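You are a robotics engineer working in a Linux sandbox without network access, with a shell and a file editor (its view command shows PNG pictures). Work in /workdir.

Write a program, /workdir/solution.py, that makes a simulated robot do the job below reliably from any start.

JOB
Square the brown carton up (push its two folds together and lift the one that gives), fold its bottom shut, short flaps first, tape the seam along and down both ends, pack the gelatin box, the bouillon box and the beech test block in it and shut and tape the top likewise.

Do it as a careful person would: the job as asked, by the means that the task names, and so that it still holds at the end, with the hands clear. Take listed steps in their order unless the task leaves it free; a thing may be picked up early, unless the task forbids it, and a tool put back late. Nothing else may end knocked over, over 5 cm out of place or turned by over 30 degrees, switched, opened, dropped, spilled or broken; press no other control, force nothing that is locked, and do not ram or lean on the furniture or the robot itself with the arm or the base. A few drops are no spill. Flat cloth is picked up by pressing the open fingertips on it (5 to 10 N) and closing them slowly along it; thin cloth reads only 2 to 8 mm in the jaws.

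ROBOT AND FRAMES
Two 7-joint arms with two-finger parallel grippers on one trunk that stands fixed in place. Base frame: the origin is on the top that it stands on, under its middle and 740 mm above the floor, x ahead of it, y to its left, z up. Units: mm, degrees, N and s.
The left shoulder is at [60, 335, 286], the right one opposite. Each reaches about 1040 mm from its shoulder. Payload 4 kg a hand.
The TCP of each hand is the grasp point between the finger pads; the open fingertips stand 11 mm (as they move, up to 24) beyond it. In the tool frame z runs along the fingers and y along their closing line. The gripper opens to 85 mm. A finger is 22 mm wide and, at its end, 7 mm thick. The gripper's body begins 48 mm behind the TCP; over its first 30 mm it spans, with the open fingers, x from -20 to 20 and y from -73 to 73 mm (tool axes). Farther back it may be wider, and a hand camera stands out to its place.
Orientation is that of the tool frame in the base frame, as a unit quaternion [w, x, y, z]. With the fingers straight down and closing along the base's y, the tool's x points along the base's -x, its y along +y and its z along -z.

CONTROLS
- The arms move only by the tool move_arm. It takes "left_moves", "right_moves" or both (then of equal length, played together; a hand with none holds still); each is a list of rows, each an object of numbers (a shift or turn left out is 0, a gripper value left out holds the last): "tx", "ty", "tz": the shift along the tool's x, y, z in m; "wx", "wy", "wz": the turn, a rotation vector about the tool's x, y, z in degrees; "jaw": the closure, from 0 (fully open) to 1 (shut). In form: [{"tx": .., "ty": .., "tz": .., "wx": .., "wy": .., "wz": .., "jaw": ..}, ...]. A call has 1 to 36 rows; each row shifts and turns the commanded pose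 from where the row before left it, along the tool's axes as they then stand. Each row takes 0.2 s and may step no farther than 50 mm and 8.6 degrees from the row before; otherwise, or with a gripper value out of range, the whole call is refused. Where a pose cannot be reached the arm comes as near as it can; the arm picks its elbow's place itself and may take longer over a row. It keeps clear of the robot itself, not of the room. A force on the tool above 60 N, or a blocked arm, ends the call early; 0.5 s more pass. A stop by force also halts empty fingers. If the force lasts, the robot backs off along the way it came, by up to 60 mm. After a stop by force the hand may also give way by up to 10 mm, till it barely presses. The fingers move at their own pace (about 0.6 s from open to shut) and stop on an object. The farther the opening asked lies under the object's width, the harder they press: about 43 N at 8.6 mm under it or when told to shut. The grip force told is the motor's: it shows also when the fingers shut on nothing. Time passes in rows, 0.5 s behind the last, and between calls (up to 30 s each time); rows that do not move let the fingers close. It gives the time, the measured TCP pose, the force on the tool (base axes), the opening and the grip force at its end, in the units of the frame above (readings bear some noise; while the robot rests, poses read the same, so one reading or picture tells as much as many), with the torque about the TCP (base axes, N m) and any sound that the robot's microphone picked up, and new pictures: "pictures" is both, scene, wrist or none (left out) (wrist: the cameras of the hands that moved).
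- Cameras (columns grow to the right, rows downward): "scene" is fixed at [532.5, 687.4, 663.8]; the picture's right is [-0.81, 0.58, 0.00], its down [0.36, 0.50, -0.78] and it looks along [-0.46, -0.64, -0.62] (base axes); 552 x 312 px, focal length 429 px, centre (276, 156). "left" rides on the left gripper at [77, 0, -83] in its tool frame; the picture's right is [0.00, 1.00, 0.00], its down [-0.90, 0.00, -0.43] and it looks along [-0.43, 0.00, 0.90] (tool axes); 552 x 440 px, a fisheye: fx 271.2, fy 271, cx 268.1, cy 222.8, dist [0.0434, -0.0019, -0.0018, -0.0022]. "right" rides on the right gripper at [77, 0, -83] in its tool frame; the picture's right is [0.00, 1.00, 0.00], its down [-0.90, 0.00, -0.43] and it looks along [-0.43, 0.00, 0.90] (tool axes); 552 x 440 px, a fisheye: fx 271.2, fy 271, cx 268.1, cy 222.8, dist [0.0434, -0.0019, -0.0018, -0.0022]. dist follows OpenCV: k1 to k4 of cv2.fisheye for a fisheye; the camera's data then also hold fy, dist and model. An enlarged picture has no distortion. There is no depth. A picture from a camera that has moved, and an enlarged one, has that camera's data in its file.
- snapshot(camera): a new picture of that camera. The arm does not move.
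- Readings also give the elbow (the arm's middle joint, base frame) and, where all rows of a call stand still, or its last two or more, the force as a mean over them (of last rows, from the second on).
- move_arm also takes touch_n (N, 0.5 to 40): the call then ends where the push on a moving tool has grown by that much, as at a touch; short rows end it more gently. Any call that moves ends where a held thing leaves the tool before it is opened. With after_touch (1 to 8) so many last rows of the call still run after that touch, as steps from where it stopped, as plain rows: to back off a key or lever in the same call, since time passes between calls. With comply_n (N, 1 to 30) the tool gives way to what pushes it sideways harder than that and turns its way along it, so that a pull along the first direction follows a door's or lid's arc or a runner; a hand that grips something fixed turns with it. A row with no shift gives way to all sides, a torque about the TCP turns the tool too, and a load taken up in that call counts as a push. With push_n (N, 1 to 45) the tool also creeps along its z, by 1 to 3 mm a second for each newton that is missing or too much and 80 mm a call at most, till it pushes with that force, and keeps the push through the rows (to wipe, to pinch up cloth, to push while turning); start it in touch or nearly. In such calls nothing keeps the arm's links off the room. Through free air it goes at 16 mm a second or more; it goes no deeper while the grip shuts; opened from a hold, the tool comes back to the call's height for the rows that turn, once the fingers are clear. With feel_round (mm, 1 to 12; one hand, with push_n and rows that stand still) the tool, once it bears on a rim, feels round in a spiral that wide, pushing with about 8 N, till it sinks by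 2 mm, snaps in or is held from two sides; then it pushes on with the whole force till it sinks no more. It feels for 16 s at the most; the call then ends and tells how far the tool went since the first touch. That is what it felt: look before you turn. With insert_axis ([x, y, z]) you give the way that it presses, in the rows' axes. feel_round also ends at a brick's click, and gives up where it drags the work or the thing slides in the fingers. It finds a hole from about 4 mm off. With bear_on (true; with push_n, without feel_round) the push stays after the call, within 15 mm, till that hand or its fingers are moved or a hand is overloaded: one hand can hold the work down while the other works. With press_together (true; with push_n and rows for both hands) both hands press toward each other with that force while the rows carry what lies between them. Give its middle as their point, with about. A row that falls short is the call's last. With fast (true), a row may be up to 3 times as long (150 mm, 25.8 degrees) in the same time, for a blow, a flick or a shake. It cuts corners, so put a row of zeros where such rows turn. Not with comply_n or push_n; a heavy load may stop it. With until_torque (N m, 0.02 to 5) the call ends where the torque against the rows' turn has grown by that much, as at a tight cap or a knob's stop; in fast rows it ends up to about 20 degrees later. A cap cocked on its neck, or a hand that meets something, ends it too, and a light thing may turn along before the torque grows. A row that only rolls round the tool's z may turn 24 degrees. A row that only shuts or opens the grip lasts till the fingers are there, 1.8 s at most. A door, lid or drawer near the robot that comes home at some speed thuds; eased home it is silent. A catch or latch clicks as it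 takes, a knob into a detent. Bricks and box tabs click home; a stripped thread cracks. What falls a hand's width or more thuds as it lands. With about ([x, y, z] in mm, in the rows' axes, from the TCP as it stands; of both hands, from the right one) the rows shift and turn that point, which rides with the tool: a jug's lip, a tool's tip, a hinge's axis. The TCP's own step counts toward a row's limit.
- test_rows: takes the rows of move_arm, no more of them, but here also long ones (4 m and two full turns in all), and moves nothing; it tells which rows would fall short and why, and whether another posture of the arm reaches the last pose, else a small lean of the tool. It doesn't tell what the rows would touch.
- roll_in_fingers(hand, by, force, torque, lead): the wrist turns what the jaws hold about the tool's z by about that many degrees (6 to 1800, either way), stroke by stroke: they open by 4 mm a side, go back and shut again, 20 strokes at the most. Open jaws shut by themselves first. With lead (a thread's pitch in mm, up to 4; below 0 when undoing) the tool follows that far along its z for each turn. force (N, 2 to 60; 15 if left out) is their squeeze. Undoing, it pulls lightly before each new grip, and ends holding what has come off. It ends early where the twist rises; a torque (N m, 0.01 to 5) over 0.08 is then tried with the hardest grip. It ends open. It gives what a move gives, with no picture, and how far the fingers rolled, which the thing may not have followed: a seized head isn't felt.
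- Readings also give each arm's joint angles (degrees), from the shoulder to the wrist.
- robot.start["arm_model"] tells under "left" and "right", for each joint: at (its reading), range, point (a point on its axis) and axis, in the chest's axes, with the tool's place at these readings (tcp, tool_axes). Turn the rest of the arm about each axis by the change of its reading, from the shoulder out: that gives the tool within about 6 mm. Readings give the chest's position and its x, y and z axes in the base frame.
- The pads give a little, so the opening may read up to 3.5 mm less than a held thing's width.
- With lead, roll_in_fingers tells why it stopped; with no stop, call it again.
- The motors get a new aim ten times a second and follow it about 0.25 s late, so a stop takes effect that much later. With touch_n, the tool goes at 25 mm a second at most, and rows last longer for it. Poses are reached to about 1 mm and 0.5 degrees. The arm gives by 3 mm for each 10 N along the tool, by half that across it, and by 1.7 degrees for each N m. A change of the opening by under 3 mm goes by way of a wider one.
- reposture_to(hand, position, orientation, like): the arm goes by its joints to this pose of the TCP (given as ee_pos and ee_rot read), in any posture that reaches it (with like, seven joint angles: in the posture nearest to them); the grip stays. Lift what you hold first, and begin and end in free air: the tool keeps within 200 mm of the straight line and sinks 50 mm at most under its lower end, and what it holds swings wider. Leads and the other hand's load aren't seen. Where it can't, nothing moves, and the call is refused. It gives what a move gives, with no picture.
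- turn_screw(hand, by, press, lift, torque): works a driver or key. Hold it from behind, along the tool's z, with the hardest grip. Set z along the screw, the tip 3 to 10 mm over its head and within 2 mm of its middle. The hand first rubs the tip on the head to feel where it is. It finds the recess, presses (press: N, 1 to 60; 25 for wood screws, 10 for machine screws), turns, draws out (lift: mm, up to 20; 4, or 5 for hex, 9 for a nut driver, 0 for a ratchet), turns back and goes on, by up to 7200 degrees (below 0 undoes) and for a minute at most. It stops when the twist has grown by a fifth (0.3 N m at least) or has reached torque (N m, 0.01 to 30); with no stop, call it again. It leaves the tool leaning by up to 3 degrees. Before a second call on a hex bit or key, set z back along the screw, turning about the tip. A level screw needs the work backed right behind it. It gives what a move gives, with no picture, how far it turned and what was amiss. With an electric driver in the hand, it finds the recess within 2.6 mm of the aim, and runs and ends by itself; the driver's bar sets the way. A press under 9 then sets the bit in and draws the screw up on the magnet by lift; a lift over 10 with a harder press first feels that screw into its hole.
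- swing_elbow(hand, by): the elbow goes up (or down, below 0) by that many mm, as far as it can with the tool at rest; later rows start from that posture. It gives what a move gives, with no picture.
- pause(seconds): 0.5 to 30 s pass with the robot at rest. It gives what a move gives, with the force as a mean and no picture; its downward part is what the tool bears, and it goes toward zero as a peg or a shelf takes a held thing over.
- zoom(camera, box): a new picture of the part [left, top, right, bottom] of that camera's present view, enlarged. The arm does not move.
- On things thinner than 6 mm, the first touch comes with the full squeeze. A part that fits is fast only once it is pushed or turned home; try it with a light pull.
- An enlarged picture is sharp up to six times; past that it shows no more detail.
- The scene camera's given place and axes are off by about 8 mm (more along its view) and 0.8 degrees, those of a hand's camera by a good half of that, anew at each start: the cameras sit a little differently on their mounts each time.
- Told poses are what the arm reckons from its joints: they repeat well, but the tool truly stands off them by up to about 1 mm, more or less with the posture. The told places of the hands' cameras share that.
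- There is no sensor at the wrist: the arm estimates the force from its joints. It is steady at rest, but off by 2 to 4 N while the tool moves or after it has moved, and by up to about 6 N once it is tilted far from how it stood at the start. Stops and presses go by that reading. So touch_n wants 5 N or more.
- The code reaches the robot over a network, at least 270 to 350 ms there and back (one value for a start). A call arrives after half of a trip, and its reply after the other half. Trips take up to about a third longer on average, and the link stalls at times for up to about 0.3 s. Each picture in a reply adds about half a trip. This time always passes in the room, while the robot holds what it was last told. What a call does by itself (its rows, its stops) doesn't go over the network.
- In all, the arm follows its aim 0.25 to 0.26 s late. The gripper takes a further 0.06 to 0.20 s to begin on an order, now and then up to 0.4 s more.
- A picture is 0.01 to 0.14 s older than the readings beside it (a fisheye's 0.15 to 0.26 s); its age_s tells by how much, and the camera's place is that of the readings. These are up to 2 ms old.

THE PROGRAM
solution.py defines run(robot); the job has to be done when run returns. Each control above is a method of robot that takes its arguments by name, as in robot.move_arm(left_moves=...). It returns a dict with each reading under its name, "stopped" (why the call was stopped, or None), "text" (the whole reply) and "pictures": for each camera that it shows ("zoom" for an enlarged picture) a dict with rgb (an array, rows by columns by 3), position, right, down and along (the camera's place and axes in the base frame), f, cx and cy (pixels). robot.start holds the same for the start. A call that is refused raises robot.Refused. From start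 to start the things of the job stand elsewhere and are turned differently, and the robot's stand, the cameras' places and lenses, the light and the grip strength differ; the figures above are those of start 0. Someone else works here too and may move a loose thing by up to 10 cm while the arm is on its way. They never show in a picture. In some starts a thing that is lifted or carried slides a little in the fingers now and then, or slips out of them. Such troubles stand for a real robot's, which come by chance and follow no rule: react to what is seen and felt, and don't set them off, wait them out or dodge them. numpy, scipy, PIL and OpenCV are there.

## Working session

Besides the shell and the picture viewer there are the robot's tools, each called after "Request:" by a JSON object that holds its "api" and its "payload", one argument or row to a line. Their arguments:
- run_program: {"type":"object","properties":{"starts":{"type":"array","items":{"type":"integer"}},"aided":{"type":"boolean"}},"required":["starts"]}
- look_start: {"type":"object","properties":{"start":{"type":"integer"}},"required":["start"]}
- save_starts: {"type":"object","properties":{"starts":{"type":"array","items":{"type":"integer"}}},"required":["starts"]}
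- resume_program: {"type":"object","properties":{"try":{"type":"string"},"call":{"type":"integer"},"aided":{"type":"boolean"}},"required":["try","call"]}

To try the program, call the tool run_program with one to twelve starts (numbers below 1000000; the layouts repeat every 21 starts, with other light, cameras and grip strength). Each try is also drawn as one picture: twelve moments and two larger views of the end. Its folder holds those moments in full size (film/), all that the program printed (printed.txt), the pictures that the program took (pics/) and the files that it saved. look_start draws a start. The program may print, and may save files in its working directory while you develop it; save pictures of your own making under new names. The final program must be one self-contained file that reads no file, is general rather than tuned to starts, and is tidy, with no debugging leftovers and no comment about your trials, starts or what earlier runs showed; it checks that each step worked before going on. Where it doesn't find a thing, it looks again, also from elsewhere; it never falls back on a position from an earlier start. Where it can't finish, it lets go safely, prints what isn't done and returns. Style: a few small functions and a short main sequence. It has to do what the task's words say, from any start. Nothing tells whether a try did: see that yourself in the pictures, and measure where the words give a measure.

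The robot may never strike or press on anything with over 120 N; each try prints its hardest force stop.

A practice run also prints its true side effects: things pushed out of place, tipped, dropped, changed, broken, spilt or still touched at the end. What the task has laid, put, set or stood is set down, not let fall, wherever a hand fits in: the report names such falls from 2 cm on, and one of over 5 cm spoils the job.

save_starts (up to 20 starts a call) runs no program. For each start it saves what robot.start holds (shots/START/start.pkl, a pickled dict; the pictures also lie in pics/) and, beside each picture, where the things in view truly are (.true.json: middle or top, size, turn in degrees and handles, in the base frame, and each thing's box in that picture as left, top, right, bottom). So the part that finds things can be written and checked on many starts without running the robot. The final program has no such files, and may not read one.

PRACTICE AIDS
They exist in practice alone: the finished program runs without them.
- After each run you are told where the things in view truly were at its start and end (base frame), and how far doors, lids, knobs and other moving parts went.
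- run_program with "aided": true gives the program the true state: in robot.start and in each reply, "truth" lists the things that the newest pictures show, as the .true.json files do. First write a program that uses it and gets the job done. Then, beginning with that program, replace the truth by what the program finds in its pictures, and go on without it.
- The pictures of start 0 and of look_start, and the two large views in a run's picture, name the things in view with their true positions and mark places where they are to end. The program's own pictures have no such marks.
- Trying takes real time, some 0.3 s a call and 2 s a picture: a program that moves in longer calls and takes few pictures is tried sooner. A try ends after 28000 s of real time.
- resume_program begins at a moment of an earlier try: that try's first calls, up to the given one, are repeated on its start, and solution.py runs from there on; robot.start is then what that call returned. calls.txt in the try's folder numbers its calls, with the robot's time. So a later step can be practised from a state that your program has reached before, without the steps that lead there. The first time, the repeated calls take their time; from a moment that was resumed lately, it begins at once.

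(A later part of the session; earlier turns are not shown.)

View /tmp/s.png

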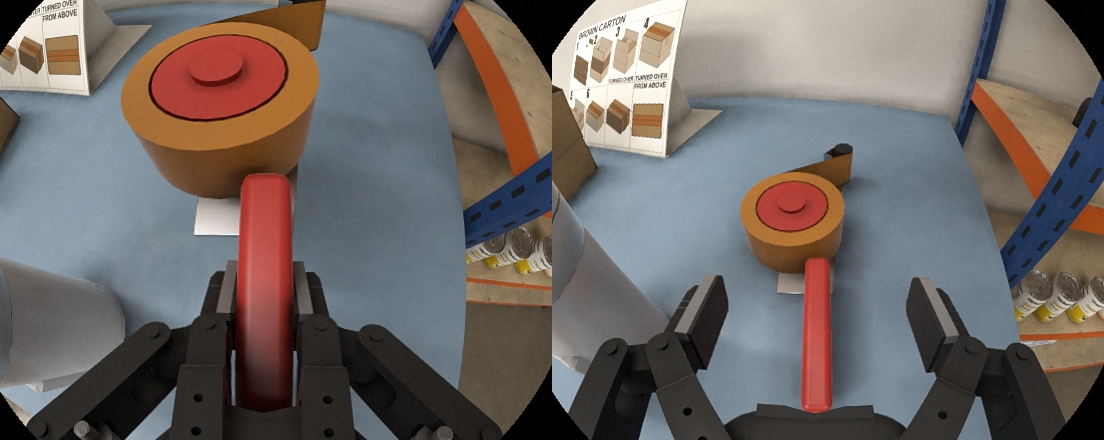

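```bash
cd /workdir; wc -l src/*.py; cat src/a_geometry.py src/b_motion.py
```

```text
  122 src/a_geometry.py
  364 src/b_motion.py
  107 src/c_vision.py
   99 src/d_things.py
  235 src/e_scene.py
  539 src/f_job.py
   72 src/g_main.py
  127 src/z_dev.py
 1665 total
"""Squares up a flat carton, tapes its bottom, packs three things in it and tapes its top.

Lengths are in mm, angles in degrees, forces in N. A pose is a 4 x 4 matrix in the base frame.
"""
import itertools
import re
from contextlib import suppress
from copy import copy
from functools import partial

import cv2
import numpy as np
from scipy.optimize import least_squares
from scipy.spatial.transform import Rotation

X, Y, Z = np.eye(3)
inv, norm = np.linalg.inv, np.linalg.norm
HANDS = ("left", "right")
OTHER = {"left": "right", "right": "left"}
SIDE = {"left": 1, "right": -1}


class Failed(Exception):
    """A step did not work."""


# ---------------------------------------------------------------- geometry

def sin(angle):
    return np.sin(np.radians(angle))


def cos(angle):
    return np.cos(np.radians(angle))


def unit(v):
    return np.asarray(v, float) / norm(v, axis=-1, keepdims=True)


def heading(angle):
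    return X * cos(angle) + Y * sin(angle)


def bearing(v):
    return np.degrees(np.arctan2(v[1], v[0]))


def turn(axis, angle):
    return Rotation.from_rotvec(unit(axis) * angle, degrees=True).as_matrix()


def turn_of(R):
    return Rotation.from_matrix(R).as_rotvec(degrees=True)


def pose(p, R=np.eye(3)):
    T = np.eye(4)
    T[:3, :3], T[:3, 3] = R, p
    return T


def axes(z, x):
    """The rotation with this z axis whose x axis is nearest to x."""
    y = unit(np.cross(z, x))
    return np.column_stack([np.cross(y, unit(z)), y, unit(z)])


def leaning(out, lean):
    """A hand that points down and has its wrist and its camera leant toward out."""
    return axes(-Z * cos(lean) - out * sin(lean), out)


def shifted(T, by):
    return pose(by) @ T


def carried(T, points):
    """Points, or balls (points with a radius), taken from the frame T to the frame that T is in."""
    moved = points[..., :3] @ T[..., :3, :3].swapaxes(-1, -2) + T[..., None, :3, 3]
    rest = np.broadcast_to(points[..., 3:], moved.shape[:-1] + (points.shape[-1] - 3,))
    return np.concatenate([moved, rest], -1)


def apart(A, B):
    """Distance and angle between two poses."""
    return norm(A[:3, 3] - B[:3, 3]), norm(turn_of(A[:3, :3].T @ B[:3, :3]))


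def near(A, B, distance, angle):
    return np.less(apart(A, B), (distance, angle)).all()


def between(A, B, share):
    R = Rotation.from_rotvec(turn_of(A[:3, :3].T @ B[:3, :3]) * share, degrees=True).as_matrix()
    return pose(A[:3, 3] + (B[:3, 3] - A[:3, 3]) * share, A[:3, :3] @ R)


def subdivided(paths, step, angle):
    """Equally long paths, cut alike into pieces no longer than step and angle."""
    out = [[path[0]] for path in paths]
    for i in range(1, len(paths[0])):
        longest = np.max([apart(path[i - 1], path[i]) for path in paths], 0) / (step, angle)
        n = max(1, int(np.ceil(longest.max() - 1e-6)))
        for path, fine in zip(paths, out):
            fine += [between(path[i - 1], path[i], (k + 1) / n) for k in range(n)]
    return out


def ball_gap(A, B):
    """The least gap between two sets of balls."""
    a, b = A[..., :3], B[..., :3]
    squares = (a * a).sum(-1)[..., None] + (b * b).sum(-1)[..., None, :] - 2 * a @ b.swapaxes(-1, -2)
    return ((np.sqrt(np.abs(squares)) - B[..., None, :, 3]).min(-1) - A[..., 3]).min(-1)


def box_gap(balls, T, half):
    """The least gap between a set of balls and a box."""
    d = np.abs((balls[..., :3] - T[:3, 3]) @ T[:3, :3]) - half
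    return (norm(np.maximum(d, 0), axis=-1) + np.minimum(d.max(-1), 0) - balls[..., 3]).min(-1)


# ---------------------------------------------------------------- arms

TRUNK = np.array([[0, 0, 15, 55], [40, 0, 72, 34], [0, 0, 72, 34], [-50, 0, 72, 38]]
                 + [[(80 - z) / 8, 0, z, 24 if z < 850 else 90] for z in range(110, 1100, 40)]
                 + [[60, y, z, 50] for y in (330, -330) for z in range(25, 250, 50)], float)
FINGERTIPS = np.array([[x, y, 23.7] for x in (11, -11) for y in (5, -5)])


def hand_balls(opening):
    """Balls that cover a hand, in its tool frame."""
    y, s = opening / 2 + 6, opening / 85
    half = np.array([[0, y, 12 - 13 * s, 11], [0, y + 8, -18 - 13 * s, 17],
                     [0, 42 + 12 * s, -62 - 5 * s, 20], [57, 26, -152, 24]])
    body = [[0, 0, -72, 25], [0, 0, -120, 42], [-40, 0, -100, 22], [80, 0, -100, 20],
            [0, 0, -170, 40], [0, 0, -215, 40], [0, 0, -260, 48]]
    return np.vstack([half, half * [1, -1, 1, 1], body])


def touching(point, R, direction):
    """The tool pose at which the fingertips, coming along direction, just touch point."""
    corners = FINGERTIPS @ R.T
    reach = corners @ direction
    return pose(point - corners[reach > reach.max() - 0.01].mean(0), R)


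class Chain:
    """Kinematics of one arm, for many postures at once."""

    def __init__(self, model, chest):
        self.zero = np.array(model["at"])
        self.low, self.high = np.array(model["range"], float).T
        self.points, self.axes = np.array(model["point"]) + chest, unit(model["axis"])
        tool_axes = np.array(model["tool_axes"])
        self.tool = pose(model["tcp"] + chest, axes(tool_axes[2], tool_axes[0]))
        self.cross = np.array([np.cross(np.eye(3), axis) for axis in self.axes])

    def forward(self, q):
        """Tool poses, joint points and joint axes."""
        angle = (q - self.zero).T[..., None, None]
        cross, points = self.cross[:, None], self.points[:, None, :, None]
        M = np.tile(np.eye(4), (7, len(q), 1, 1))
        M[..., :3, :3] += sin(angle) * cross + (1 - cos(angle)) * (cross @ cross)
        M[..., :3, 3:] = points - M[..., :3, :3] @ points
        M = np.array(list(itertools.accumulate(M, np.matmul)))
        points = (M[..., :3, :3] @ points + M[..., :3, 3:])[..., 0]
        directions = (M[..., :3, :3] @ self.axes[:, None, :, None])[..., 0]
        return M[-1] @ self.tool, points.swapaxes(0, 1), directions.swapaxes(0, 1)

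    def solve(self, T, q, rounds):
        """The postures that q settle into for the pose T, and which of them reach it."""
        for _ in range(rounds):
            F, points, directions = self.forward(q)
            twist = np.radians(turn_of(T[:3, :3] @ F[:, :3, :3].swapaxes(1, 2)))
            error = np.hstack([T[:3, 3] - F[:, :3, 3], 200 * twist])
            size = norm(error, axis=1)
            if size.max() < 0.3:
                break
            J = np.concatenate([np.cross(directions, F[:, None, :3, 3] - points), 200 * directions], 2)
            error *= 120 / np.maximum(size, 120)[:, None]
            change = J @ np.linalg.solve(J.swapaxes(1, 2) @ J + 100 * np.eye(6), error[..., None])
            q = np.clip(q + np.degrees(change[..., 0]), self.low, self.high)
        return q, size < 1

    def follow(self, path, q):
        """The runs of postures (run, step, joint) that follow the whole path from near q."""
        runs = np.zeros((len(q), 0, 7))
        for i, T in enumerate(path):
            q, good = self.solve(T, q, 6 if i else 40)
            q, runs = q[good], np.concatenate([runs, q[:, None]], 1)[good]
            if not len(q):
                break
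        return runs

    def balls(self, q, hand):
        """Balls that cover the upper arm (7), the forearm (5) and the hand."""
        T, points, _ = self.forward(q)
        centres = np.concatenate([np.linspace(points[:, 1], points[:, 3], 7, axis=1),
                                  np.linspace(points[:, 3], points[:, 5], 6, axis=1)[:, 1:]], 1)
        radii = np.tile([62, 55, 50, 48, 48, 55, 62, 55, 45, 42, 42, 52], (len(q), 1))
        return np.concatenate([np.dstack([centres, radii]), carried(T, hand)], 1)


def merit(ease, room):
    return ease + 10 * np.sqrt(np.clip(room, 0, 80)) + 10 * np.minimum(room, 0)


def route(start, goal, free, low, high, chance):
    """A chain of postures with free straight ways between them, by two random trees. It is empty if they never meet."""
    def grow(tree, target):
        branch = min(tree, key=lambda b: norm(b[-1] - target))
        for q in np.linspace(branch[-1], target, int(np.abs(target - branch[-1]).max() / 20) + 2)[1:]:
            if not free(branch[-1], q):
                break
            branch = branch + [q]
            tree.append(branch)
        return branch

    trees = [[start]], [[goal]]
    for k in range(1500):
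        target = start + (goal - start) * chance.rand() + chance.randn(7) * (10 + k / 5)
        one = grow(trees[k % 2], np.clip(target, low, high))
        two = grow(trees[1 - k % 2], one[-1])
        if np.allclose(one[-1], two[-1]):
            return two + one[::-1] if k % 2 else one + two[::-1]
    return []


def way_up(chain, q, free):
    """Postures that lift the hand straight up out of the things on the bench, as far as that is free."""
    T = chain.forward(q[None])[0][0]
    yield q
    for height in np.arange(40, 340 - T[2, 3], 40):
        (higher,), (reached,) = chain.solve(shifted(T, height * Z), q[None], 10)
        if not reached or not free(q, higher):
            return
        yield (q := higher)


def shortened(way, free):
    if len(way) < 3:
        return way
    farthest = next(i for i in range(len(way) - 1, 0, -1) if i == 1 or free(way[0], way[i]))
    return [way[0], *shortened(way[farthest:], free)]


class Arms:
    """Moves the two arms and keeps them clear of the robot, the room and the things."""

    def __init__(self, robot):
        self.robot, self.reply = robot, robot.start
        chest = np.array(robot.start["chest position"])
        self.chain = {h: Chain(robot.start["arm_model"][h], chest) for h in HANDS}
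        self.aim = {h: self.at(h) for h in HANDS}
        self.held, self.furniture, self.things = {}, [], []
        self.chance = np.random.RandomState(0)

    def at(self, h):
        w, *xyz = self.reply[h + "_ee_rot"]
        return pose(self.reply[h + "_ee_pos"], Rotation.from_quat([*xyz, w]).as_matrix())

    def joints(self, h):
        return np.clip(self.reply[h + "_joint angles"], self.chain[h].low, self.chain[h].high)

    def opening(self, h):
        return self.reply[h + "_grip_width"]

    def give(self, h):
        """How far the hand is pushed off its aim."""
        return self.at(h)[:3, 3] - self.aim[h][:3, 3]

    def move(self, paths, step=40, angle=8, opening=None, **options):
        """Takes the hands along their paths together. Returns False if a touch ended the move."""
        hands = list(paths)
        rest = subdivided([[self.aim[h], *np.reshape(paths[h], (-1, 4, 4))] for h in hands], step, angle)
        while len(rest[0]) > 1:
            rest = subdivided([[self.aim[h]] + path[1:] for h, path in zip(hands, rest)], 45, 8.3)
            rows = {h + "_moves": [self.row(A, B, opening) for A, B in zip(path, path[1:37])]
                    for h, path in zip(hands, rest)}
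            self.reply = self.robot.move_arm(**rows, **options)
            why = self.reply["stopped"] or ("out of reach" if "out of reach" in self.reply["text"] else "")
            row = re.search(r"in row (\d+)", why)
            done = int(row[1]) - 1 if row else min(36, len(rest[0]) - 1) - bool(why)
            rest = [path[done:] for path in rest]
            for h, path in zip(hands, rest):
                self.aim[h] = self.at(h) if why else path[0]
                if "as was asked" in why:
                    way, got = (T[:3, 3] - path[0][:3, 3] for T in (path[1], self.at(h)))
                    self.aim[h] = between(path[0], path[1], got @ way / (way @ way + 1e-9))
                self.check_hold(h)
            if "as was asked" in why:
                return False
            if why and "left the tool" not in why:
                raise Failed(f"a move ended early ({why})")
        return True

    @staticmethod
    def row(A, B, opening):
        D = inv(A) @ B
        row = dict(zip(("tx", "ty", "tz", "wx", "wy", "wz"), np.r_[D[:3, 3] / 1000, turn_of(D[:3, :3])].tolist()))
        return row if opening is None else {**row, "jaw": float(1 - opening / 85)}

    def shift(self, hands, by, **options):
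        return self.move({h: shifted(self.aim[h], by) for h in hands}, **options)

    def set_opening(self, hands, opening):
        if any(abs(self.opening(h) - opening) > 2 for h in hands):
            self.shift(hands, 0 * Z, opening=opening)

    def close_gently(self, h, width):
        """Closes on a thing in short steps, so that the fingers neither strike nor crush it."""
        for opening in width + 3.6 - 3.2 * np.arange(4):
            self.move({h: [self.aim[h]] * 4}, opening=opening)

    def grips(self, h):
        return self.opening(h) > 12 and self.reply[h + "_finger_force"] > 2.5

    def check_hold(self, h):
        if h in self.held and not self.grips(h):
            raise Failed(f"the {self.held.pop(h)[0].name} left the fingers")

    def body(self, h, opening=None):
        """Balls that cover a hand and what it holds."""
        balls = hand_balls(self.opening(h) if opening is None else opening)
        if h in self.held:
            thing, grip = self.held[h]
            balls = np.vstack([balls, carried(inv(grip), thing.balls())])
        return balls

    def balls(self, h):
        return self.chain[h].balls(self.joints(h)[None], self.body(h))[0]

    def standing(self):
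        """The things that are known to stand on the bench."""
        lifted = [thing for thing, _ in self.held.values()]
        return [thing for thing in self.things if thing not in lifted and thing.pose is not None]

    def room(self, balls):
        return min(ball_gap(balls, TRUNK), *(box_gap(balls, *box) for box in self.furniture))

    def clearance(self, h, q, at_work=False, in_step=False):
        """For each posture, the room to what stands still, from the links to the furniture, and to the other arm.

        A hand at work may touch things, and an arm that moves in step with this one is judged elsewhere.
        """
        balls = self.chain[h].balls(q, self.body(h))
        shy = balls[:, :12] if at_work else balls
        still = [(shy[..., 2] - shy[..., 3]).min(1), ball_gap(balls[:, 3:], TRUNK),
                 ball_gap(balls[:, 11:], balls[:, :4]), ball_gap(balls[:, 12:24], balls[:, 4:9]),
                 *(box_gap(balls[:, 1:], *box) for box in self.furniture),
                 *(box_gap(shy[:, 1:], *thing.box()) for thing in self.standing())]
        kinds = [np.min(still, 0), np.min([box_gap(balls[:, 5:12], *box) for box in self.furniture], 0)]
        return np.column_stack(kinds if in_step else kinds + [ball_gap(balls[:, 3:], self.balls(OTHER[h]))])

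    def swing(self, h, A, B):
        """Poses that lead from A to B round the front of the shoulder."""
        def turned(T, angle):
            return pose(shoulder, turn(Z, angle)) @ shifted(T, -shoulder)

        shoulder = self.chain[h].points[1]
        angle = bearing(B[:3, 3] - shoulder) - bearing(A[:3, 3] - shoulder)
        return [turned(between(A, turned(B, -angle), share), angle * share) for share in np.linspace(0, 1, 9)]

    def lead_in(self, h, T):
        """The present posture and, if the arm can swing from it to T, the postures on that way."""
        now = self.joints(h)
        return [now, *self.chain[h].follow(self.swing(h, self.aim[h], T), now[None]).reshape(-1, 7)]

    def ways(self, h, path, in_step, count):
        """The better ways of following the path, each as its ease, its room, its first posture and its balls."""
        chain, now, chance = self.chain[h], self.lead_in(h, path[0])[-1], np.random.RandomState(0)
        seeds = np.vstack([now, now + chance.randn(15, 7) * 25, chance.uniform(chain.low, chain.high, (count, 7)) * 0.8])
        runs = chain.follow(path, seeds)
        if not len(runs):
            return []
        play, bend = np.minimum(runs - chain.low, chain.high - runs).min(1), np.abs(runs[..., [1, 5]]).min((1, 2))
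        ease = (8 * np.sqrt(np.minimum(play, 30)).sum(1) + np.minimum(bend, 20)
                - (0.6 if h in self.held else 0.12) * np.abs(runs[:, 0] - now).max(1))
        some = runs[:, np.linspace(0, len(path) - 1, min(len(path), 13)).astype(int)]
        room = self.clearance(h, some.reshape(-1, 7), True, in_step).reshape(len(runs), -1).min(1)
        return [(ease[i], room[i], runs[i, 0], chain.balls(some[i], self.body(h))) for i in np.argsort(-merit(ease, room))[:25]]

    def postures(self, paths, least_room=-10, count=300):
        """The best postures from which one arm, or both in step, can follow these paths, or None."""
        choices, fine = [], subdivided(list(paths.values()), 40, 10)
        for ways in itertools.product(*(self.ways(h, path, len(paths) == 2, count) for h, path in zip(paths, fine))):
            ease, rooms, starts, balls = zip(*ways)
            room = min([*rooms, *(ball_gap(arm[:, :12], other).min() for arm, other in itertools.permutations(balls, 2))])
            if room > least_room:
                choices.append((merit(sum(ease), room), dict(zip(paths, starts))))
        return max(choices, key=lambda choice: choice[0])[1] if choices else None

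    def can(self, h, path, least_room=8):
        stretch = norm(np.array(path)[:, :3] @ [0, 0, -310, 1] - self.chain[h].points[1], axis=1)
        hand = carried(np.array(path), self.body(h)).reshape(-1, 4)
        return (250 < stretch.min() and stretch.max() < 725 and self.room(hand) > least_room
                and self.postures({h: path}, least_room, 60) is not None)

    def best_postures(self, paths):
        goals = self.postures(paths)
        if goals is None:
            raise Failed(f"out of reach for the {' and the '.join(paths)} arm")
        return goals

    def reach(self, paths, like=None):
        """Takes the hands through free air to the starts of their paths, in the best postures or like those given."""
        like = like or self.best_postures(paths)
        goals = {h: self.chain[h].solve(path[0], like[h][None], 40)[0][0] for h, path in paths.items()}
        order = sorted(paths, key=lambda h: -ball_gap(self.chain[h].balls(goals[h][None], self.body(h))[0], self.balls(OTHER[h])))
        if len(order) == 2 and self.clearance(order[0], goals[order[0]][None], True).min() < 0:
            self.rest(order[1])
        for h in order:
            self.travel(h, paths[h][0], goals[h])

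    def travel(self, h, T, goal):
        """Goes to the pose T in the posture goal, by a wider way if the robot refuses one."""
        for margin in (25, 45, 65):
            way = self.free_way(h, T, goal, margin)
            if all(self.glide(h, a, b, T if np.allclose(b, goal) else None) for a, b in zip(way, way[1:])):
                return
        raise Failed(f"the {h} arm finds no way")

    def free_way(self, h, T, goal, margin):
        """Postures from the present one to the goal, with free straight ways between them."""
        chain, ends = self.chain[h], np.array([self.joints(h), goal])
        end_room = np.minimum(self.clearance(h, ends) - 2, 25)

        def free(a, b, margin=margin):
            q = np.linspace(a, b, int(np.abs(a - b).max() / 3) + 2)
            wanted = (end_room + 0.5 * np.abs(q[:, None] - ends).max(2, keepdims=True)).min(1)
            return (self.clearance(h, q) > np.minimum(wanted, [margin, 55, 55])).all()

        def length(way):
            q = np.vstack([np.linspace(a, b, 8) for a, b in zip(way, way[1:])])
            return norm(np.diff(chain.forward(q)[0][:, :3, 3], axis=0), axis=1).sum()

        way = shortened([*self.lead_in(h, T), goal], free)
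        if all(free(a, b, margin - 19 * (h in self.held)) for a, b in zip(way, way[1:])):
            return way
        limits = chain.low + [3, 3, 3, 20, 3, 3, 3], chain.high - 3
        out, back = (list(way_up(chain, q, free)) for q in ends)
        routes = (route(out[-1], back[-1], free, *limits, self.chance) for _ in range(8 if h in self.held else 3))
        routes = [shortened(out + way + back[::-1], free) for way in itertools.takewhile(len, routes)]
        if not routes:
            raise Failed(f"the {h} arm finds no free way")
        return min(routes, key=length)

    def glide(self, h, a, b, T=None):
        """Goes from one posture to another in hops that the robot accepts. Returns False if there are none."""
        poses = self.chain[h].forward(np.linspace(a, b, 9))[0]
        p = poses[:, :3, 3]
        direct = p[:, 2].min() > p[[0, -1], 2].min() - 30 and norm(p - np.linspace(p[0], p[-1], 9), axis=1).max() < 150
        if direct and self.hop(h, poses[-1] if T is None else T, b):
            return True
        return np.abs(a - b).max() > 8 and self.glide(h, a, (a + b) / 2) and self.glide(h, (a + b) / 2, b, T)

    def rest(self, *hands):
        """Takes those of the hands that are empty out of the way and opens them."""
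        hands = [h for h in hands if h not in self.held]
        for h in hands:
            T = pose([350, 420 * SIDE[h], 380], leaning(heading(45 * SIDE[h]), 0))
            if not near(T, self.aim[h], 5, 5):
                self.reach({h: [T]})
        self.set_opening(hands, 85)

    def hop(self, h, T, q):
        """Goes to a pose and a posture by the joints, and back if it meets something. Returns False if the robot refuses."""
        before = self.aim[h], self.joints(h)
        try:
            why = self.reposture(h, T, q)
        except self.robot.Refused:
            return False
        if why:
            self.reposture(h, *before)
            raise Failed(f"a move ended early ({why})")
        return True

    def reposture(self, h, T, q):
        *xyz, w = Rotation.from_matrix(T[:3, :3]).as_quat().tolist()
        self.reply = self.robot.reposture_to(hand=h, position=T[:3, 3].tolist(), orientation=[w, *xyz], like=q.tolist())
        self.aim[h] = self.at(h) if self.reply["stopped"] else T
        self.check_hold(h)
        return self.reply["stopped"]
```

```bash
cd /workdir; cat src/c_vision.py src/d_things.py
```

```text
# ---------------------------------------------------------------- pictures

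FOCAL, WIDE, HIGH = 240, 760, 520                # the distortion-free picture
RAYS = unit(np.dstack([*np.meshgrid(np.arange(WIDE) - WIDE / 2, np.arange(HIGH) - HIGH / 2),
                       np.full((HIGH, WIDE), FOCAL)])).astype(np.float32)
PIXELS = np.arange(HIGH * WIDE).reshape(HIGH, WIDE)
CAMERA = pose([77, 0, -83], axes([-0.4305, 0, 0.9026], Y))
TINTS = {"bench": (-0.10, 0.07), "brown": (0.22, -0.35), "green": (-0.22, -0.20),   # log red/green, log blue/green
         "purple": (0.16, 0.26), "red": (0.90, -0.17), "amber": (0.50, -0.80)}
FLOOR_TINT = (0.11, -0.19)


def view(eye, target, up):
    """The tool pose that has the hand's camera at eye and shows the target above the fingers."""
    along = np.subtract(target, eye)
    return pose(eye, axes(along, np.cross(along, up)) @ turn(X, -10)) @ inv(CAMERA)


class Picture:
    """A hand camera's picture, freed of the fisheye's distortion and of its colour cast."""

    def __init__(self, shot, robot_balls):
        self.told = self.pose = pose(shot["position"], axes(shot["along"], shot["right"]))
        angle = np.arccos(RAYS[..., 2])
        scale = np.polyval([*shot["dist"][::-1], 1], angle ** 2) / np.sinc(angle / np.pi)
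        source = RAYS[..., :2] * scale[..., None] * (shot["f"], shot["fy"]) + (shot["cx"], shot["cy"])
        rgb = cv2.remap(cv2.GaussianBlur(shot["rgb"].astype(np.float32), (0, 0), 0.6),
                        source.astype(np.float32), None, cv2.INTER_LINEAR)
        self.grey = rgb.mean(2).astype(np.uint8)
        self.tint = np.log((rgb[..., ::2] + 4) / (rgb[..., 1:2] + 4))
        self.clear = (rgb.max(2) > 25) & (angle < 1.0)
        for *centre, radius in carried(inv(self.pose), robot_balls).astype(np.float32):
            if norm(centre) > radius:
                self.clear &= RAYS @ np.array(centre) < np.sqrt(norm(centre) ** 2 - radius ** 2)

    def correct(self, mount, cast):
        self.pose, self.tint = self.told @ mount, self.tint - np.float32(cast)
        return self

    def votes(self, colours):
        """1 where a pixel has one of the colours, -1 where it has another, 0 where the robot hides it."""
        off = {name: norm(self.tint - np.float32(tint), axis=2) for name, tint in TINTS.items()}
        own = np.min([off.pop(name) for name in colours], 0)
        other = np.min(list(off.values()), 0)
        floor = np.uint8(norm(self.tint - np.float32(FLOOR_TINT), axis=2) < np.minimum(own, other))
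        floor = cv2.morphologyEx(floor, cv2.MORPH_OPEN, np.ones((4, 4)))
        return np.clip(3 * (other - own) / (other + own), -1, 1.0 - 2 * floor) * self.clear

    def pixels(self, points):
        local = (points - self.pose[:3, 3]) @ self.pose[:3, :3]
        return local[..., :2] * FOCAL / np.maximum(local[..., 2:], 10) + (WIDE / 2, HIGH / 2)

    def sample(self, image, points):
        return cv2.remap(image.astype(np.float32), self.pixels(points).astype(np.float32), None, cv2.INTER_LINEAR)

    def cover(self, image, solids):
        """The pixels of the image that these convex solids would cover."""
        pixels = self.pixels(solids)
        low = np.clip(pixels.min((0, 1)), 0, (WIDE - 1, HIGH - 1)).astype(int)
        high = np.clip(pixels.max((0, 1)) + 2, 1, (WIDE, HIGH)).astype(int)
        mask = np.zeros((high - low)[::-1], np.uint8)
        for outline in ((pixels - low) * 16).astype(np.int32):
            cv2.fillConvexPoly(mask, cv2.convexHull(outline), 1, shift=4)
        return image[low[1]:high[1], low[0]:high[0]][mask.view(bool)]


def mount_error(pictures):
    """How a camera sits off its told place: rays to the same detail from two places have to meet."""
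    sift, matcher, pairs = cv2.SIFT_create(contrastThreshold=0.015), cv2.BFMatcher(), []
    details = [(p, *sift.detectAndCompute(p.grey, p.clear.astype(np.uint8))) for p in pictures]
    for (one, spots, codes), (two, other_spots, other_codes) in itertools.combinations(details, 2):
        pairs += [((one.told, two.told), (spots[a.queryIdx].pt, other_spots[a.trainIdx].pt))
                  for a, b in matcher.knnMatch(codes, other_codes, 2) if a.distance < 0.75 * b.distance]
    places, pixels = map(np.array, zip(*pairs))
    rays = unit(np.insert(pixels - 0.25 - (WIDE / 2, HIGH / 2), 2, FOCAL, axis=2))

    def mount(x):
        return pose(3 * x[:3], Rotation.from_rotvec(0.3 * x[3:], degrees=True).as_matrix())

    def misses(x):
        T = places @ mount(x)
        way = unit(T[:, 1, :3, 3] - T[:, 0, :3, 3])
        a, b = np.cross(way, (T[..., :3, :3] @ rays[..., None])[..., 0].swapaxes(0, 1))
        return FOCAL * (np.cross(a, b) * way).sum(1) / np.hypot(norm(a, axis=1), norm(b, axis=1))

    x = np.zeros(6)
    for limit in (3, 1, 0.5):
        x = least_squares(lambda x: np.r_[limit * np.arctan(misses(x) / limit), 0.4 * x], x).x
    return mount(x)


def climb(score, x, steps, halvings):
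    """Pattern search for the highest score. Returns its place."""
    x, best = np.array(x, float), score(np.array(x, float))
    single = np.diag(steps)[np.nonzero(steps)]
    pairs = [a + sign * b for a, b in itertools.combinations(single[:4], 2) for sign in (1, -1)]
    moves = np.vstack([single, *pairs])
    for scale in 0.5 ** np.arange(halvings + 1):
        before = None
        while best != before:
            before = best
            for move in np.vstack([moves, -moves]) * scale:
                while (value := score(x + move)) > best:
                    best, x = value, x + move
    return x


# ---------------------------------------------------------------- things

CORNERS = np.array(list(itertools.product((-1, 1), repeat=3)))
LENGTH, WIDTH, DEPTH, FLAP, BOARD = 220, 150, 101, 76, 4     # the carton's inner size, flaps and thickness


def slab(centre, size):
    return np.add(centre, CORNERS * size / 2)


def lying_at(x, y, yaw):
    return pose([x, y, 0], turn(Z, yaw))


class Thing:
    """Something made of convex solids. Its origin is on the bench, its x axis along its length."""

    form = give = np.zeros(0)                                # what bends in it, and the steps to try that in

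    def __init__(self, name, colours, shape=None):
        self.name, self.colours, self.shape, self.pose = name, colours, np.array(shape), None

    def solids(self, form):
        return self.shape

    def bounds(self):
        points = self.solids(self.form).reshape(-1, 3)
        return (points.max(0) + points.min(0)) / 2, (points.max(0) - points.min(0)) / 2

    def box(self):
        centre, half = self.bounds()
        return self.pose @ pose(centre), half

    def balls(self):
        """A row of balls along each solid."""
        return np.array([[*centre, norm(s[0] - s[3]) / 2] for s in self.solids(self.form)
                         for centre in np.linspace(s[:4].mean(0), s[4:].mean(0), 7)[1::2]])


class Item(Thing):
    """A box to pack. The fingers close on its y sides; slot is its place in the carton."""

    def __init__(self, name, colour, size, slot):
        super().__init__(name, [colour], [slab(size[2] / 2 * Z, size)])
        self.size, self.slot = size, slot


class Gun(Thing):
    """The tape gun on its side, from the middle of its handle."""

    ROLLER = pose([228.3, -34.1, 29], turn(Z, 53))           # x toward the blade, z along the axle
    CORE = pose([126, 26, 53])                               # the upper face of the roll's red core
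    ROLLER_RADIUS, CORE_RADIUS = 12.5, 37

    def __init__(self):
        roll = [carried(lying_at(127, 26, yaw), slab(29 * Z, [103, 34, 48])) for yaw in range(0, 180, 36)]
        nose = carried(lying_at(209, -20, -35), slab(29 * Z, [70, 8, 48]))
        super().__init__("tape gun", ["red", "amber"], [slab([2, 0, 29], [130, 22, 26]), *roll, nose])


class Carton(Thing):
    """Its form is the angle between its walls and the angles of its upper short and long flaps."""

    def __init__(self):
        super().__init__("carton", ["brown", "amber"])
        self.stance, self.form = "lying", np.array([2.0, 0, 0])

    @property
    def give(self):
        return [4, 0, 0 if self.stance == "lying" else 8]

    @property
    def rim(self):
        """The height of the upper long flaps' folds."""
        return DEPTH + (2.5 if self.stance == "upright" else FLAP)

    def low_fold(self):
        """The middle of the fold that stays on the bench while the lying carton is opened."""
        return self.pose[:3, 3] - (LENGTH + WIDTH * cos(self.form[0])) / 2 * self.pose[:3, 0]

    def open_to(self, angle):
        self.pose = self.pose @ pose(WIDTH / 2 * (cos(angle) - cos(self.form[0])) * X)
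        self.form = np.array([angle, 0.0, 0.0])

    def solids(self, form):
        side, end = WIDTH / 2 * heading(max(form[0], 2)), LENGTH / 2 * X
        corners, rim, panels = [end - side, end + side, side - end, -end - side], self.rim * Z, []
        for a, b, flap in zip(corners, corners[1:] + corners[:1], [*form[1:]] * 2):
            out = unit([b[1] - a[1], a[0] - b[0], 0])
            panels += [[a, b - a, rim, BOARD * out],
                       [a + rim, b - a, FLAP * (Z * cos(flap) - out * sin(flap)), BOARD * out]]
        if self.stance == "upright":
            panels.append([corners[3], 2 * end, 2 * side, BOARD * Z])
        solids = np.c_[np.ones(8), CORNERS > 0] @ np.array(panels)
        if self.stance == "lying":
            return solids[..., [0, 2, 1]] + [0, -FLAP - DEPTH / 2, side[1] + BOARD]
        return solids
```

```bash
cd /workdir; cat src/e_scene.py
```

```text
# ---------------------------------------------------------------- finding things

CELL = 8
GRID = np.dstack([*np.mgrid[-960:960:CELL, -960:960:CELL], np.zeros((1920 // CELL,) * 2)])
UNSEEN = [(X, 610, 2000), (-X, 90, 2000), (Y, 700, 2000), (-Y, 700, 2000), (X, 380, 280)]   # side, distance, height
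SURVEY = [([200, 180, 560], [60, 150, 0], -X),               # eye, target and up of the left hand's views
          ([220, 60, 450], [100, 380, 0], -Y),
          ([330, 370, 450], [120, 90, 0], X - Y),
          ([420, 200, 440], [130, 130, 0], X + Y)]


def colour_cast(picture):
    """By how much the bench's tint in this picture differs from its own."""
    tints = picture.sample(picture.tint, GRID)[(norm(GRID - 100 * X, axis=2) < 280) & (picture.sample(picture.clear, GRID) == 1)]
    bluer_half = tints[np.argsort(tints @ [1, -1])[:len(tints) // 2]]
    return np.median(bluer_half, 0) - TINTS["bench"]


def without_specks(mask, least_width):
    disc = cv2.getStructuringElement(cv2.MORPH_ELLIPSE, (least_width // CELL | 1,) * 2)
    return cv2.morphologyEx(np.uint8(mask), cv2.MORPH_OPEN, disc)


def largest_patch(mask):
    _, labels, stats, _ = cv2.connectedComponentsWithStats(without_specks(mask, 100))
    return labels == 1 + np.argmax(np.r_[stats[1:, cv2.CC_STAT_AREA], 0])


def within(points, box, margin=0):
    """Which points lie over or under a level box."""
    T, half = box
    return (np.abs(carried(inv(T), points))[..., :2] < half[:2] + margin).all(-1)


def spanning(T, low, high):
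    """The box between two corners in the frame T."""
    return T @ pose(np.add(low, high) / 2), np.abs(np.subtract(high, low)) / 2


def leaning_board(T, left, right, front):
    return spanning(T @ pose(front * Y, turn(X, -22)), [left, 0, 0], [right, 250, 305])


class Scene:
    """Knows where the bench and the things are, and looks for them with the hands' cameras."""

    def __init__(self, robot):
        self.robot, self.arms = robot, Arms(robot)
        self.carton, self.gun = Carton(), Gun()
        self.items = [Item("gelatin box", "purple", [85, 54, 30], lying_at(-32, -23, 90)),
                      Item("bouillon box", "green", [75, 46, 32], lying_at(33, -25, 90)),
                      Item("beech test block", "brown", [40, 60, 35], lying_at(0, 47, -90))]
        self.arms.things = [self.carton, self.gun, *self.items]
        self.arms.furniture = [(pose(out * (reach + 1000)), np.array([1000, 1000, height])) for out, reach, height in UNSEEN]
        self.calibration = {}
        self.bench = self.open_bench = self.flat_place = self.site = self.gun_hand = None

    def picture(self, h):
        shot = self.robot.snapshot(camera=h)["pictures"][h]
        return Picture(shot, np.vstack([TRUNK, *map(self.arms.balls, HANDS)])).correct(*self.calibration[h])

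    def picture_from(self, h, T):
        self.arms.reach({h: [T]})
        return self.picture(h)

    def look_round(self, h):
        self.arms.rest(OTHER[h])
        return [self.picture_from(h, view(*np.array(row) * [1, SIDE[h], 1])) for row in SURVEY]

    def survey(self):
        """Calibrates both cameras, maps the bench, finds the things and picks the place to work at."""
        arms, pictures = self.arms, []
        arms.move({h: shifted(arms.aim[h], (400 - arms.aim[h][2, 3]) * Z) for h in HANDS})
        for h in sorted(HANDS, key=lambda h: SIDE[h] * arms.aim[h][1, 3]):
            self.calibration[h] = np.eye(4), 0
            own = self.look_round(h)
            self.calibration[h] = mount_error(own), colour_cast(own[0])
            pictures += [p.correct(*self.calibration[h]) for p in own]
        self.take_stock(pictures)

    def take_stock(self, pictures):
        self.map_bench(pictures)
        self.find_all(pictures)
        self.gun_hand = "left" if self.gun.pose[1, 3] > 0 else "right"
        self.site, x = (lying_at(230, -88, 0), 215) if self.gun_hand == "left" else (lying_at(236, 88, -90), 238)
        self.flat_place = lying_at(x, 0, np.copysign(90, self.carton.pose[1, 0]))

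    def map_bench(self, pictures):
        """Finds the bench and the instruction board on it. Behind and beside the bench the arms keep out."""
        def share(masks):
            seen = np.sum([p.sample(mask & p.clear, GRID) for p, mask in zip(pictures, masks)], 0)
            return seen / np.maximum(looks, 1)

        looks = np.sum([p.sample(p.clear, GRID) for p in pictures], 0)
        blue, brown = share(p.tint @ [-1, 1] > 0.1 for p in pictures), share(p.votes(["brown"]) > 0 for p in pictures)
        top = without_specks(cv2.morphologyEx(np.uint8(blue > 0.5), cv2.MORPH_CLOSE, np.ones((3, 3))), 110) > 0
        centre, size, angle = cv2.minAreaRect(GRID[top][:, :2].astype(np.float32))
        T, (long, short) = lying_at(*centre, angle + 90 * (size[0] < size[1])), np.sort(size)[::-1] / 2
        self.bench = T, np.array([long, short, 0])
        card = largest_patch(within(GRID, self.bench) & (brown > 0.7))
        board = GRID[largest_patch(within(GRID, self.bench, -20) & (blue < 0.35) & (looks > 0.9) & ~card)]
        T = T @ lying_at(0, 0, 180 * (carried(inv(T), GRID[card])[:, 1].mean() > 0))     # y toward the wall
        far = np.sign(T[:3, 0] @ T[:3, 3])
        self.arms.furniture = [spanning(T, [-2000, short, 0], [2000, 2000, 2000]),
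                               spanning(T, [far * long, -2000, 0], [far * 2000, 2000, 2000]),
                               spanning(T, [-far * (long + 150), -2000, 0], [-far * 2000, 0, 45]),
                               leaning_board(T, -far * (long + 255), -far * 2000, 50)]
        self.open_bench = within(GRID, self.bench)
        if len(board):
            def front(frame):
                points = carried(inv(frame), board)
                return points[points[:, 1] < points[:, 1].min() + 50]

            T = max((T @ lying_at(0, 0, yaw) for yaw in range(-30, 31, 2)), key=lambda frame: len(front(frame)))
            (left, y, _), (right, _, _) = front(T).min(0) - CELL, front(T).max(0) + CELL
            self.arms.furniture.append(leaning_board(T, left, right, y))
            self.open_bench &= ~within(GRID, spanning(T, [left - 20, y - 20, 0], [right + 20, 2000, 0]))

    def votes(self, thing, picture):
        """The picture's votes for the thing, without those of the pixels that other things account for."""
        votes = picture.votes(thing.colours)
        for other in self.arms.standing():
            if other.name != thing.name:
                solids = carried(other.pose, other.solids(other.form) * [1.04, 1.04, 1])
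                votes.flat[picture.cover(PIXELS, solids)] = 0
        return votes

    def fit(self, thing, pictures, guesses):
        """Fits the thing's outline to its colours in the pictures. Returns its pose and form, or None."""
        votes = [self.votes(thing, p) for p in pictures]

        def covered(x, grown=1):
            solids = carried(lying_at(*x[:3]), thing.solids(x[3:]) * [grown, grown, 1])
            return np.concatenate([p.cover(v, solids) for p, v in zip(pictures, votes)])

        def score(x):
            return covered(x).sum() - 5 * np.abs(x[3:] - thing.form).sum()

        steps = [8, 8, 4, *thing.give]
        starts = sorted((np.r_[T[:2, 3], bearing(T[:3, 0]), thing.form] for T in guesses), key=score)
        x = climb(score, max((climb(score, x, steps, 0) for x in starts[-3:]), key=score), steps, 4)
        inner, outer = covered(x), covered(x, 1.4)
        filled = (inner > 0).sum() / max(100, (inner != 0).sum())
        spilt = ((outer > 0.8).sum() - (inner > 0.8).sum()) / max(100, (outer != 0).sum() - (inner != 0).sum())
        self.quality = filled, spilt
        return (lying_at(*x[:3]), x[3:]) if filled > 0.5 and spilt < 0.5 else None

    def likely_poses(self, thing, pictures):
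        """Poses round the spot of the bench that looks most like the thing."""
        centre, half = thing.bounds()
        votes = np.array([p.sample(self.votes(thing, p), GRID + centre[2] * Z) for p in pictures])
        share = np.maximum(votes, 0).sum(0) / (np.abs(votes).sum(0) + 0.1) * self.open_bench
        spread = np.sqrt(half[0] * half[1]) / CELL
        blob = cv2.GaussianBlur(share, (0, 0), 0.6 * spread) - 1.3 * cv2.GaussianBlur(share, (0, 0), 1.6 * spread)
        x, y, _ = GRID.reshape(-1, 3)[blob.argmax()]
        return [lying_at(x, y, yaw) @ pose(-centre) for yaw in range(0, 360, 20)]

    def recognise(self, thing, pictures):
        """Looks for the thing in these pictures, first where it was. Returns whether it is there."""
        found = thing.pose is not None and self.fit(thing, pictures, [thing.pose])
        if not found:
            found = self.fit(thing, pictures, self.likely_poses(thing, pictures))
            if found and thing is self.carton and found[1][0] < 15:
                found = self.slots_first(found[0], pictures), found[1]
        if found:
            thing.pose, thing.form = found
        return bool(found)

    @staticmethod
    def slots_first(T, pictures):
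        """Turns the flat carton's pose so that x points from the slots in its upper layer to the fold that gives."""
        lines = np.array([[[x, y, 12] for y in np.r_[-115:-60:5, 65:120:5]] for x in np.arange(-12, 13) - (LENGTH - WIDTH) / 2])

        def darkness(T):
            greys = [np.median(p.sample(p.grey, carried(T, lines)), axis=1) for p in pictures
                     if p.sample(p.clear, carried(T, lines)).mean() > 0.9]
            return np.mean([np.median(grey) - grey.min() for grey in greys] or 0)

        return max((T, T @ lying_at(0, 0, 180)), key=darkness)

    def find(self, thing, pictures):
        """Finds the thing in these pictures, or else by looking round."""
        if self.recognise(thing, pictures):
            return
        if not any(self.recognise(thing, self.look_round(h)) for h in HANDS if h not in self.arms.held):
            raise Failed(f"the {thing.name} is nowhere to be seen")

    def find_all(self, pictures):
        for thing in self.arms.things:
            self.find(thing, pictures)

    def grip_on_gun(self):
        """Finds by the core of its roll how the gun sits in the hand, as it may slide and tip between the fingers."""
        h, arms = self.gun_hand, self.arms
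        picture, core = self.picture(h), arms.at(h) @ inv(arms.held[h][1]) @ Gun.CORE
        votes, rim = picture.votes(["red"]), Gun.CORE_RADIUS * heading(np.arange(0, 360, 15)[None, :, None])
        sight = axes((inv(core) @ picture.pose)[:3, 3], Y)

        def slip(x):
            return pose(sight @ x[:3], turn(Y, x[3]))

        def covered(x):
            return picture.cover(votes, carried(core @ slip(x), rim))

        x = climb(lambda x: covered(x).sum(), np.zeros(4), [4, 4, 8, 2], 4)
        if covered(x).mean() > 0.7:
            found = shifted(slip(x), -slip(x)[1, 3] * Y)
            arms.held[h] = self.gun, Gun.CORE @ inv(core @ found) @ arms.at(h)
        return arms.held[h][1]

    def look_at_carton(self):
        """Finds the carton from both sides, or with the one hand that is free."""
        centre, pictures = self.site[:3, 3], []
        for h in sorted(set(HANDS) - set(self.arms.held), key=lambda h: SIDE[h] * self.arms.aim[h][1, 3]):
            out = np.array([110, 240 * SIDE[h], 0])
            pictures.append(self.picture_from(h, view(centre + out + 500 * Z, centre + 80 * Z, out)))
        self.find(self.carton, pictures)
        return pictures

    def approach(self, thing, plan, like=None):
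        """Takes the hands to the starts of the paths that plan() gives, and makes sure that the thing is still there."""
        paths, place, form = plan(), thing.pose, thing.form
        self.arms.reach(paths, like)
        seen = self.recognise(thing, [self.picture(h) for h in paths]) and near(place, thing.pose, 15, 10)
        if thing is self.carton:
            thing.pose, thing.form = place, form                # from so near it is seen less well than before
            if not seen:
                self.look_at_carton()
                if seen := near(place, thing.pose, 15, 10):
                    self.arms.reach(plan(), like)
        if not seen:
            raise Failed(f"the {thing.name} is not where it was")
        return plan()
```

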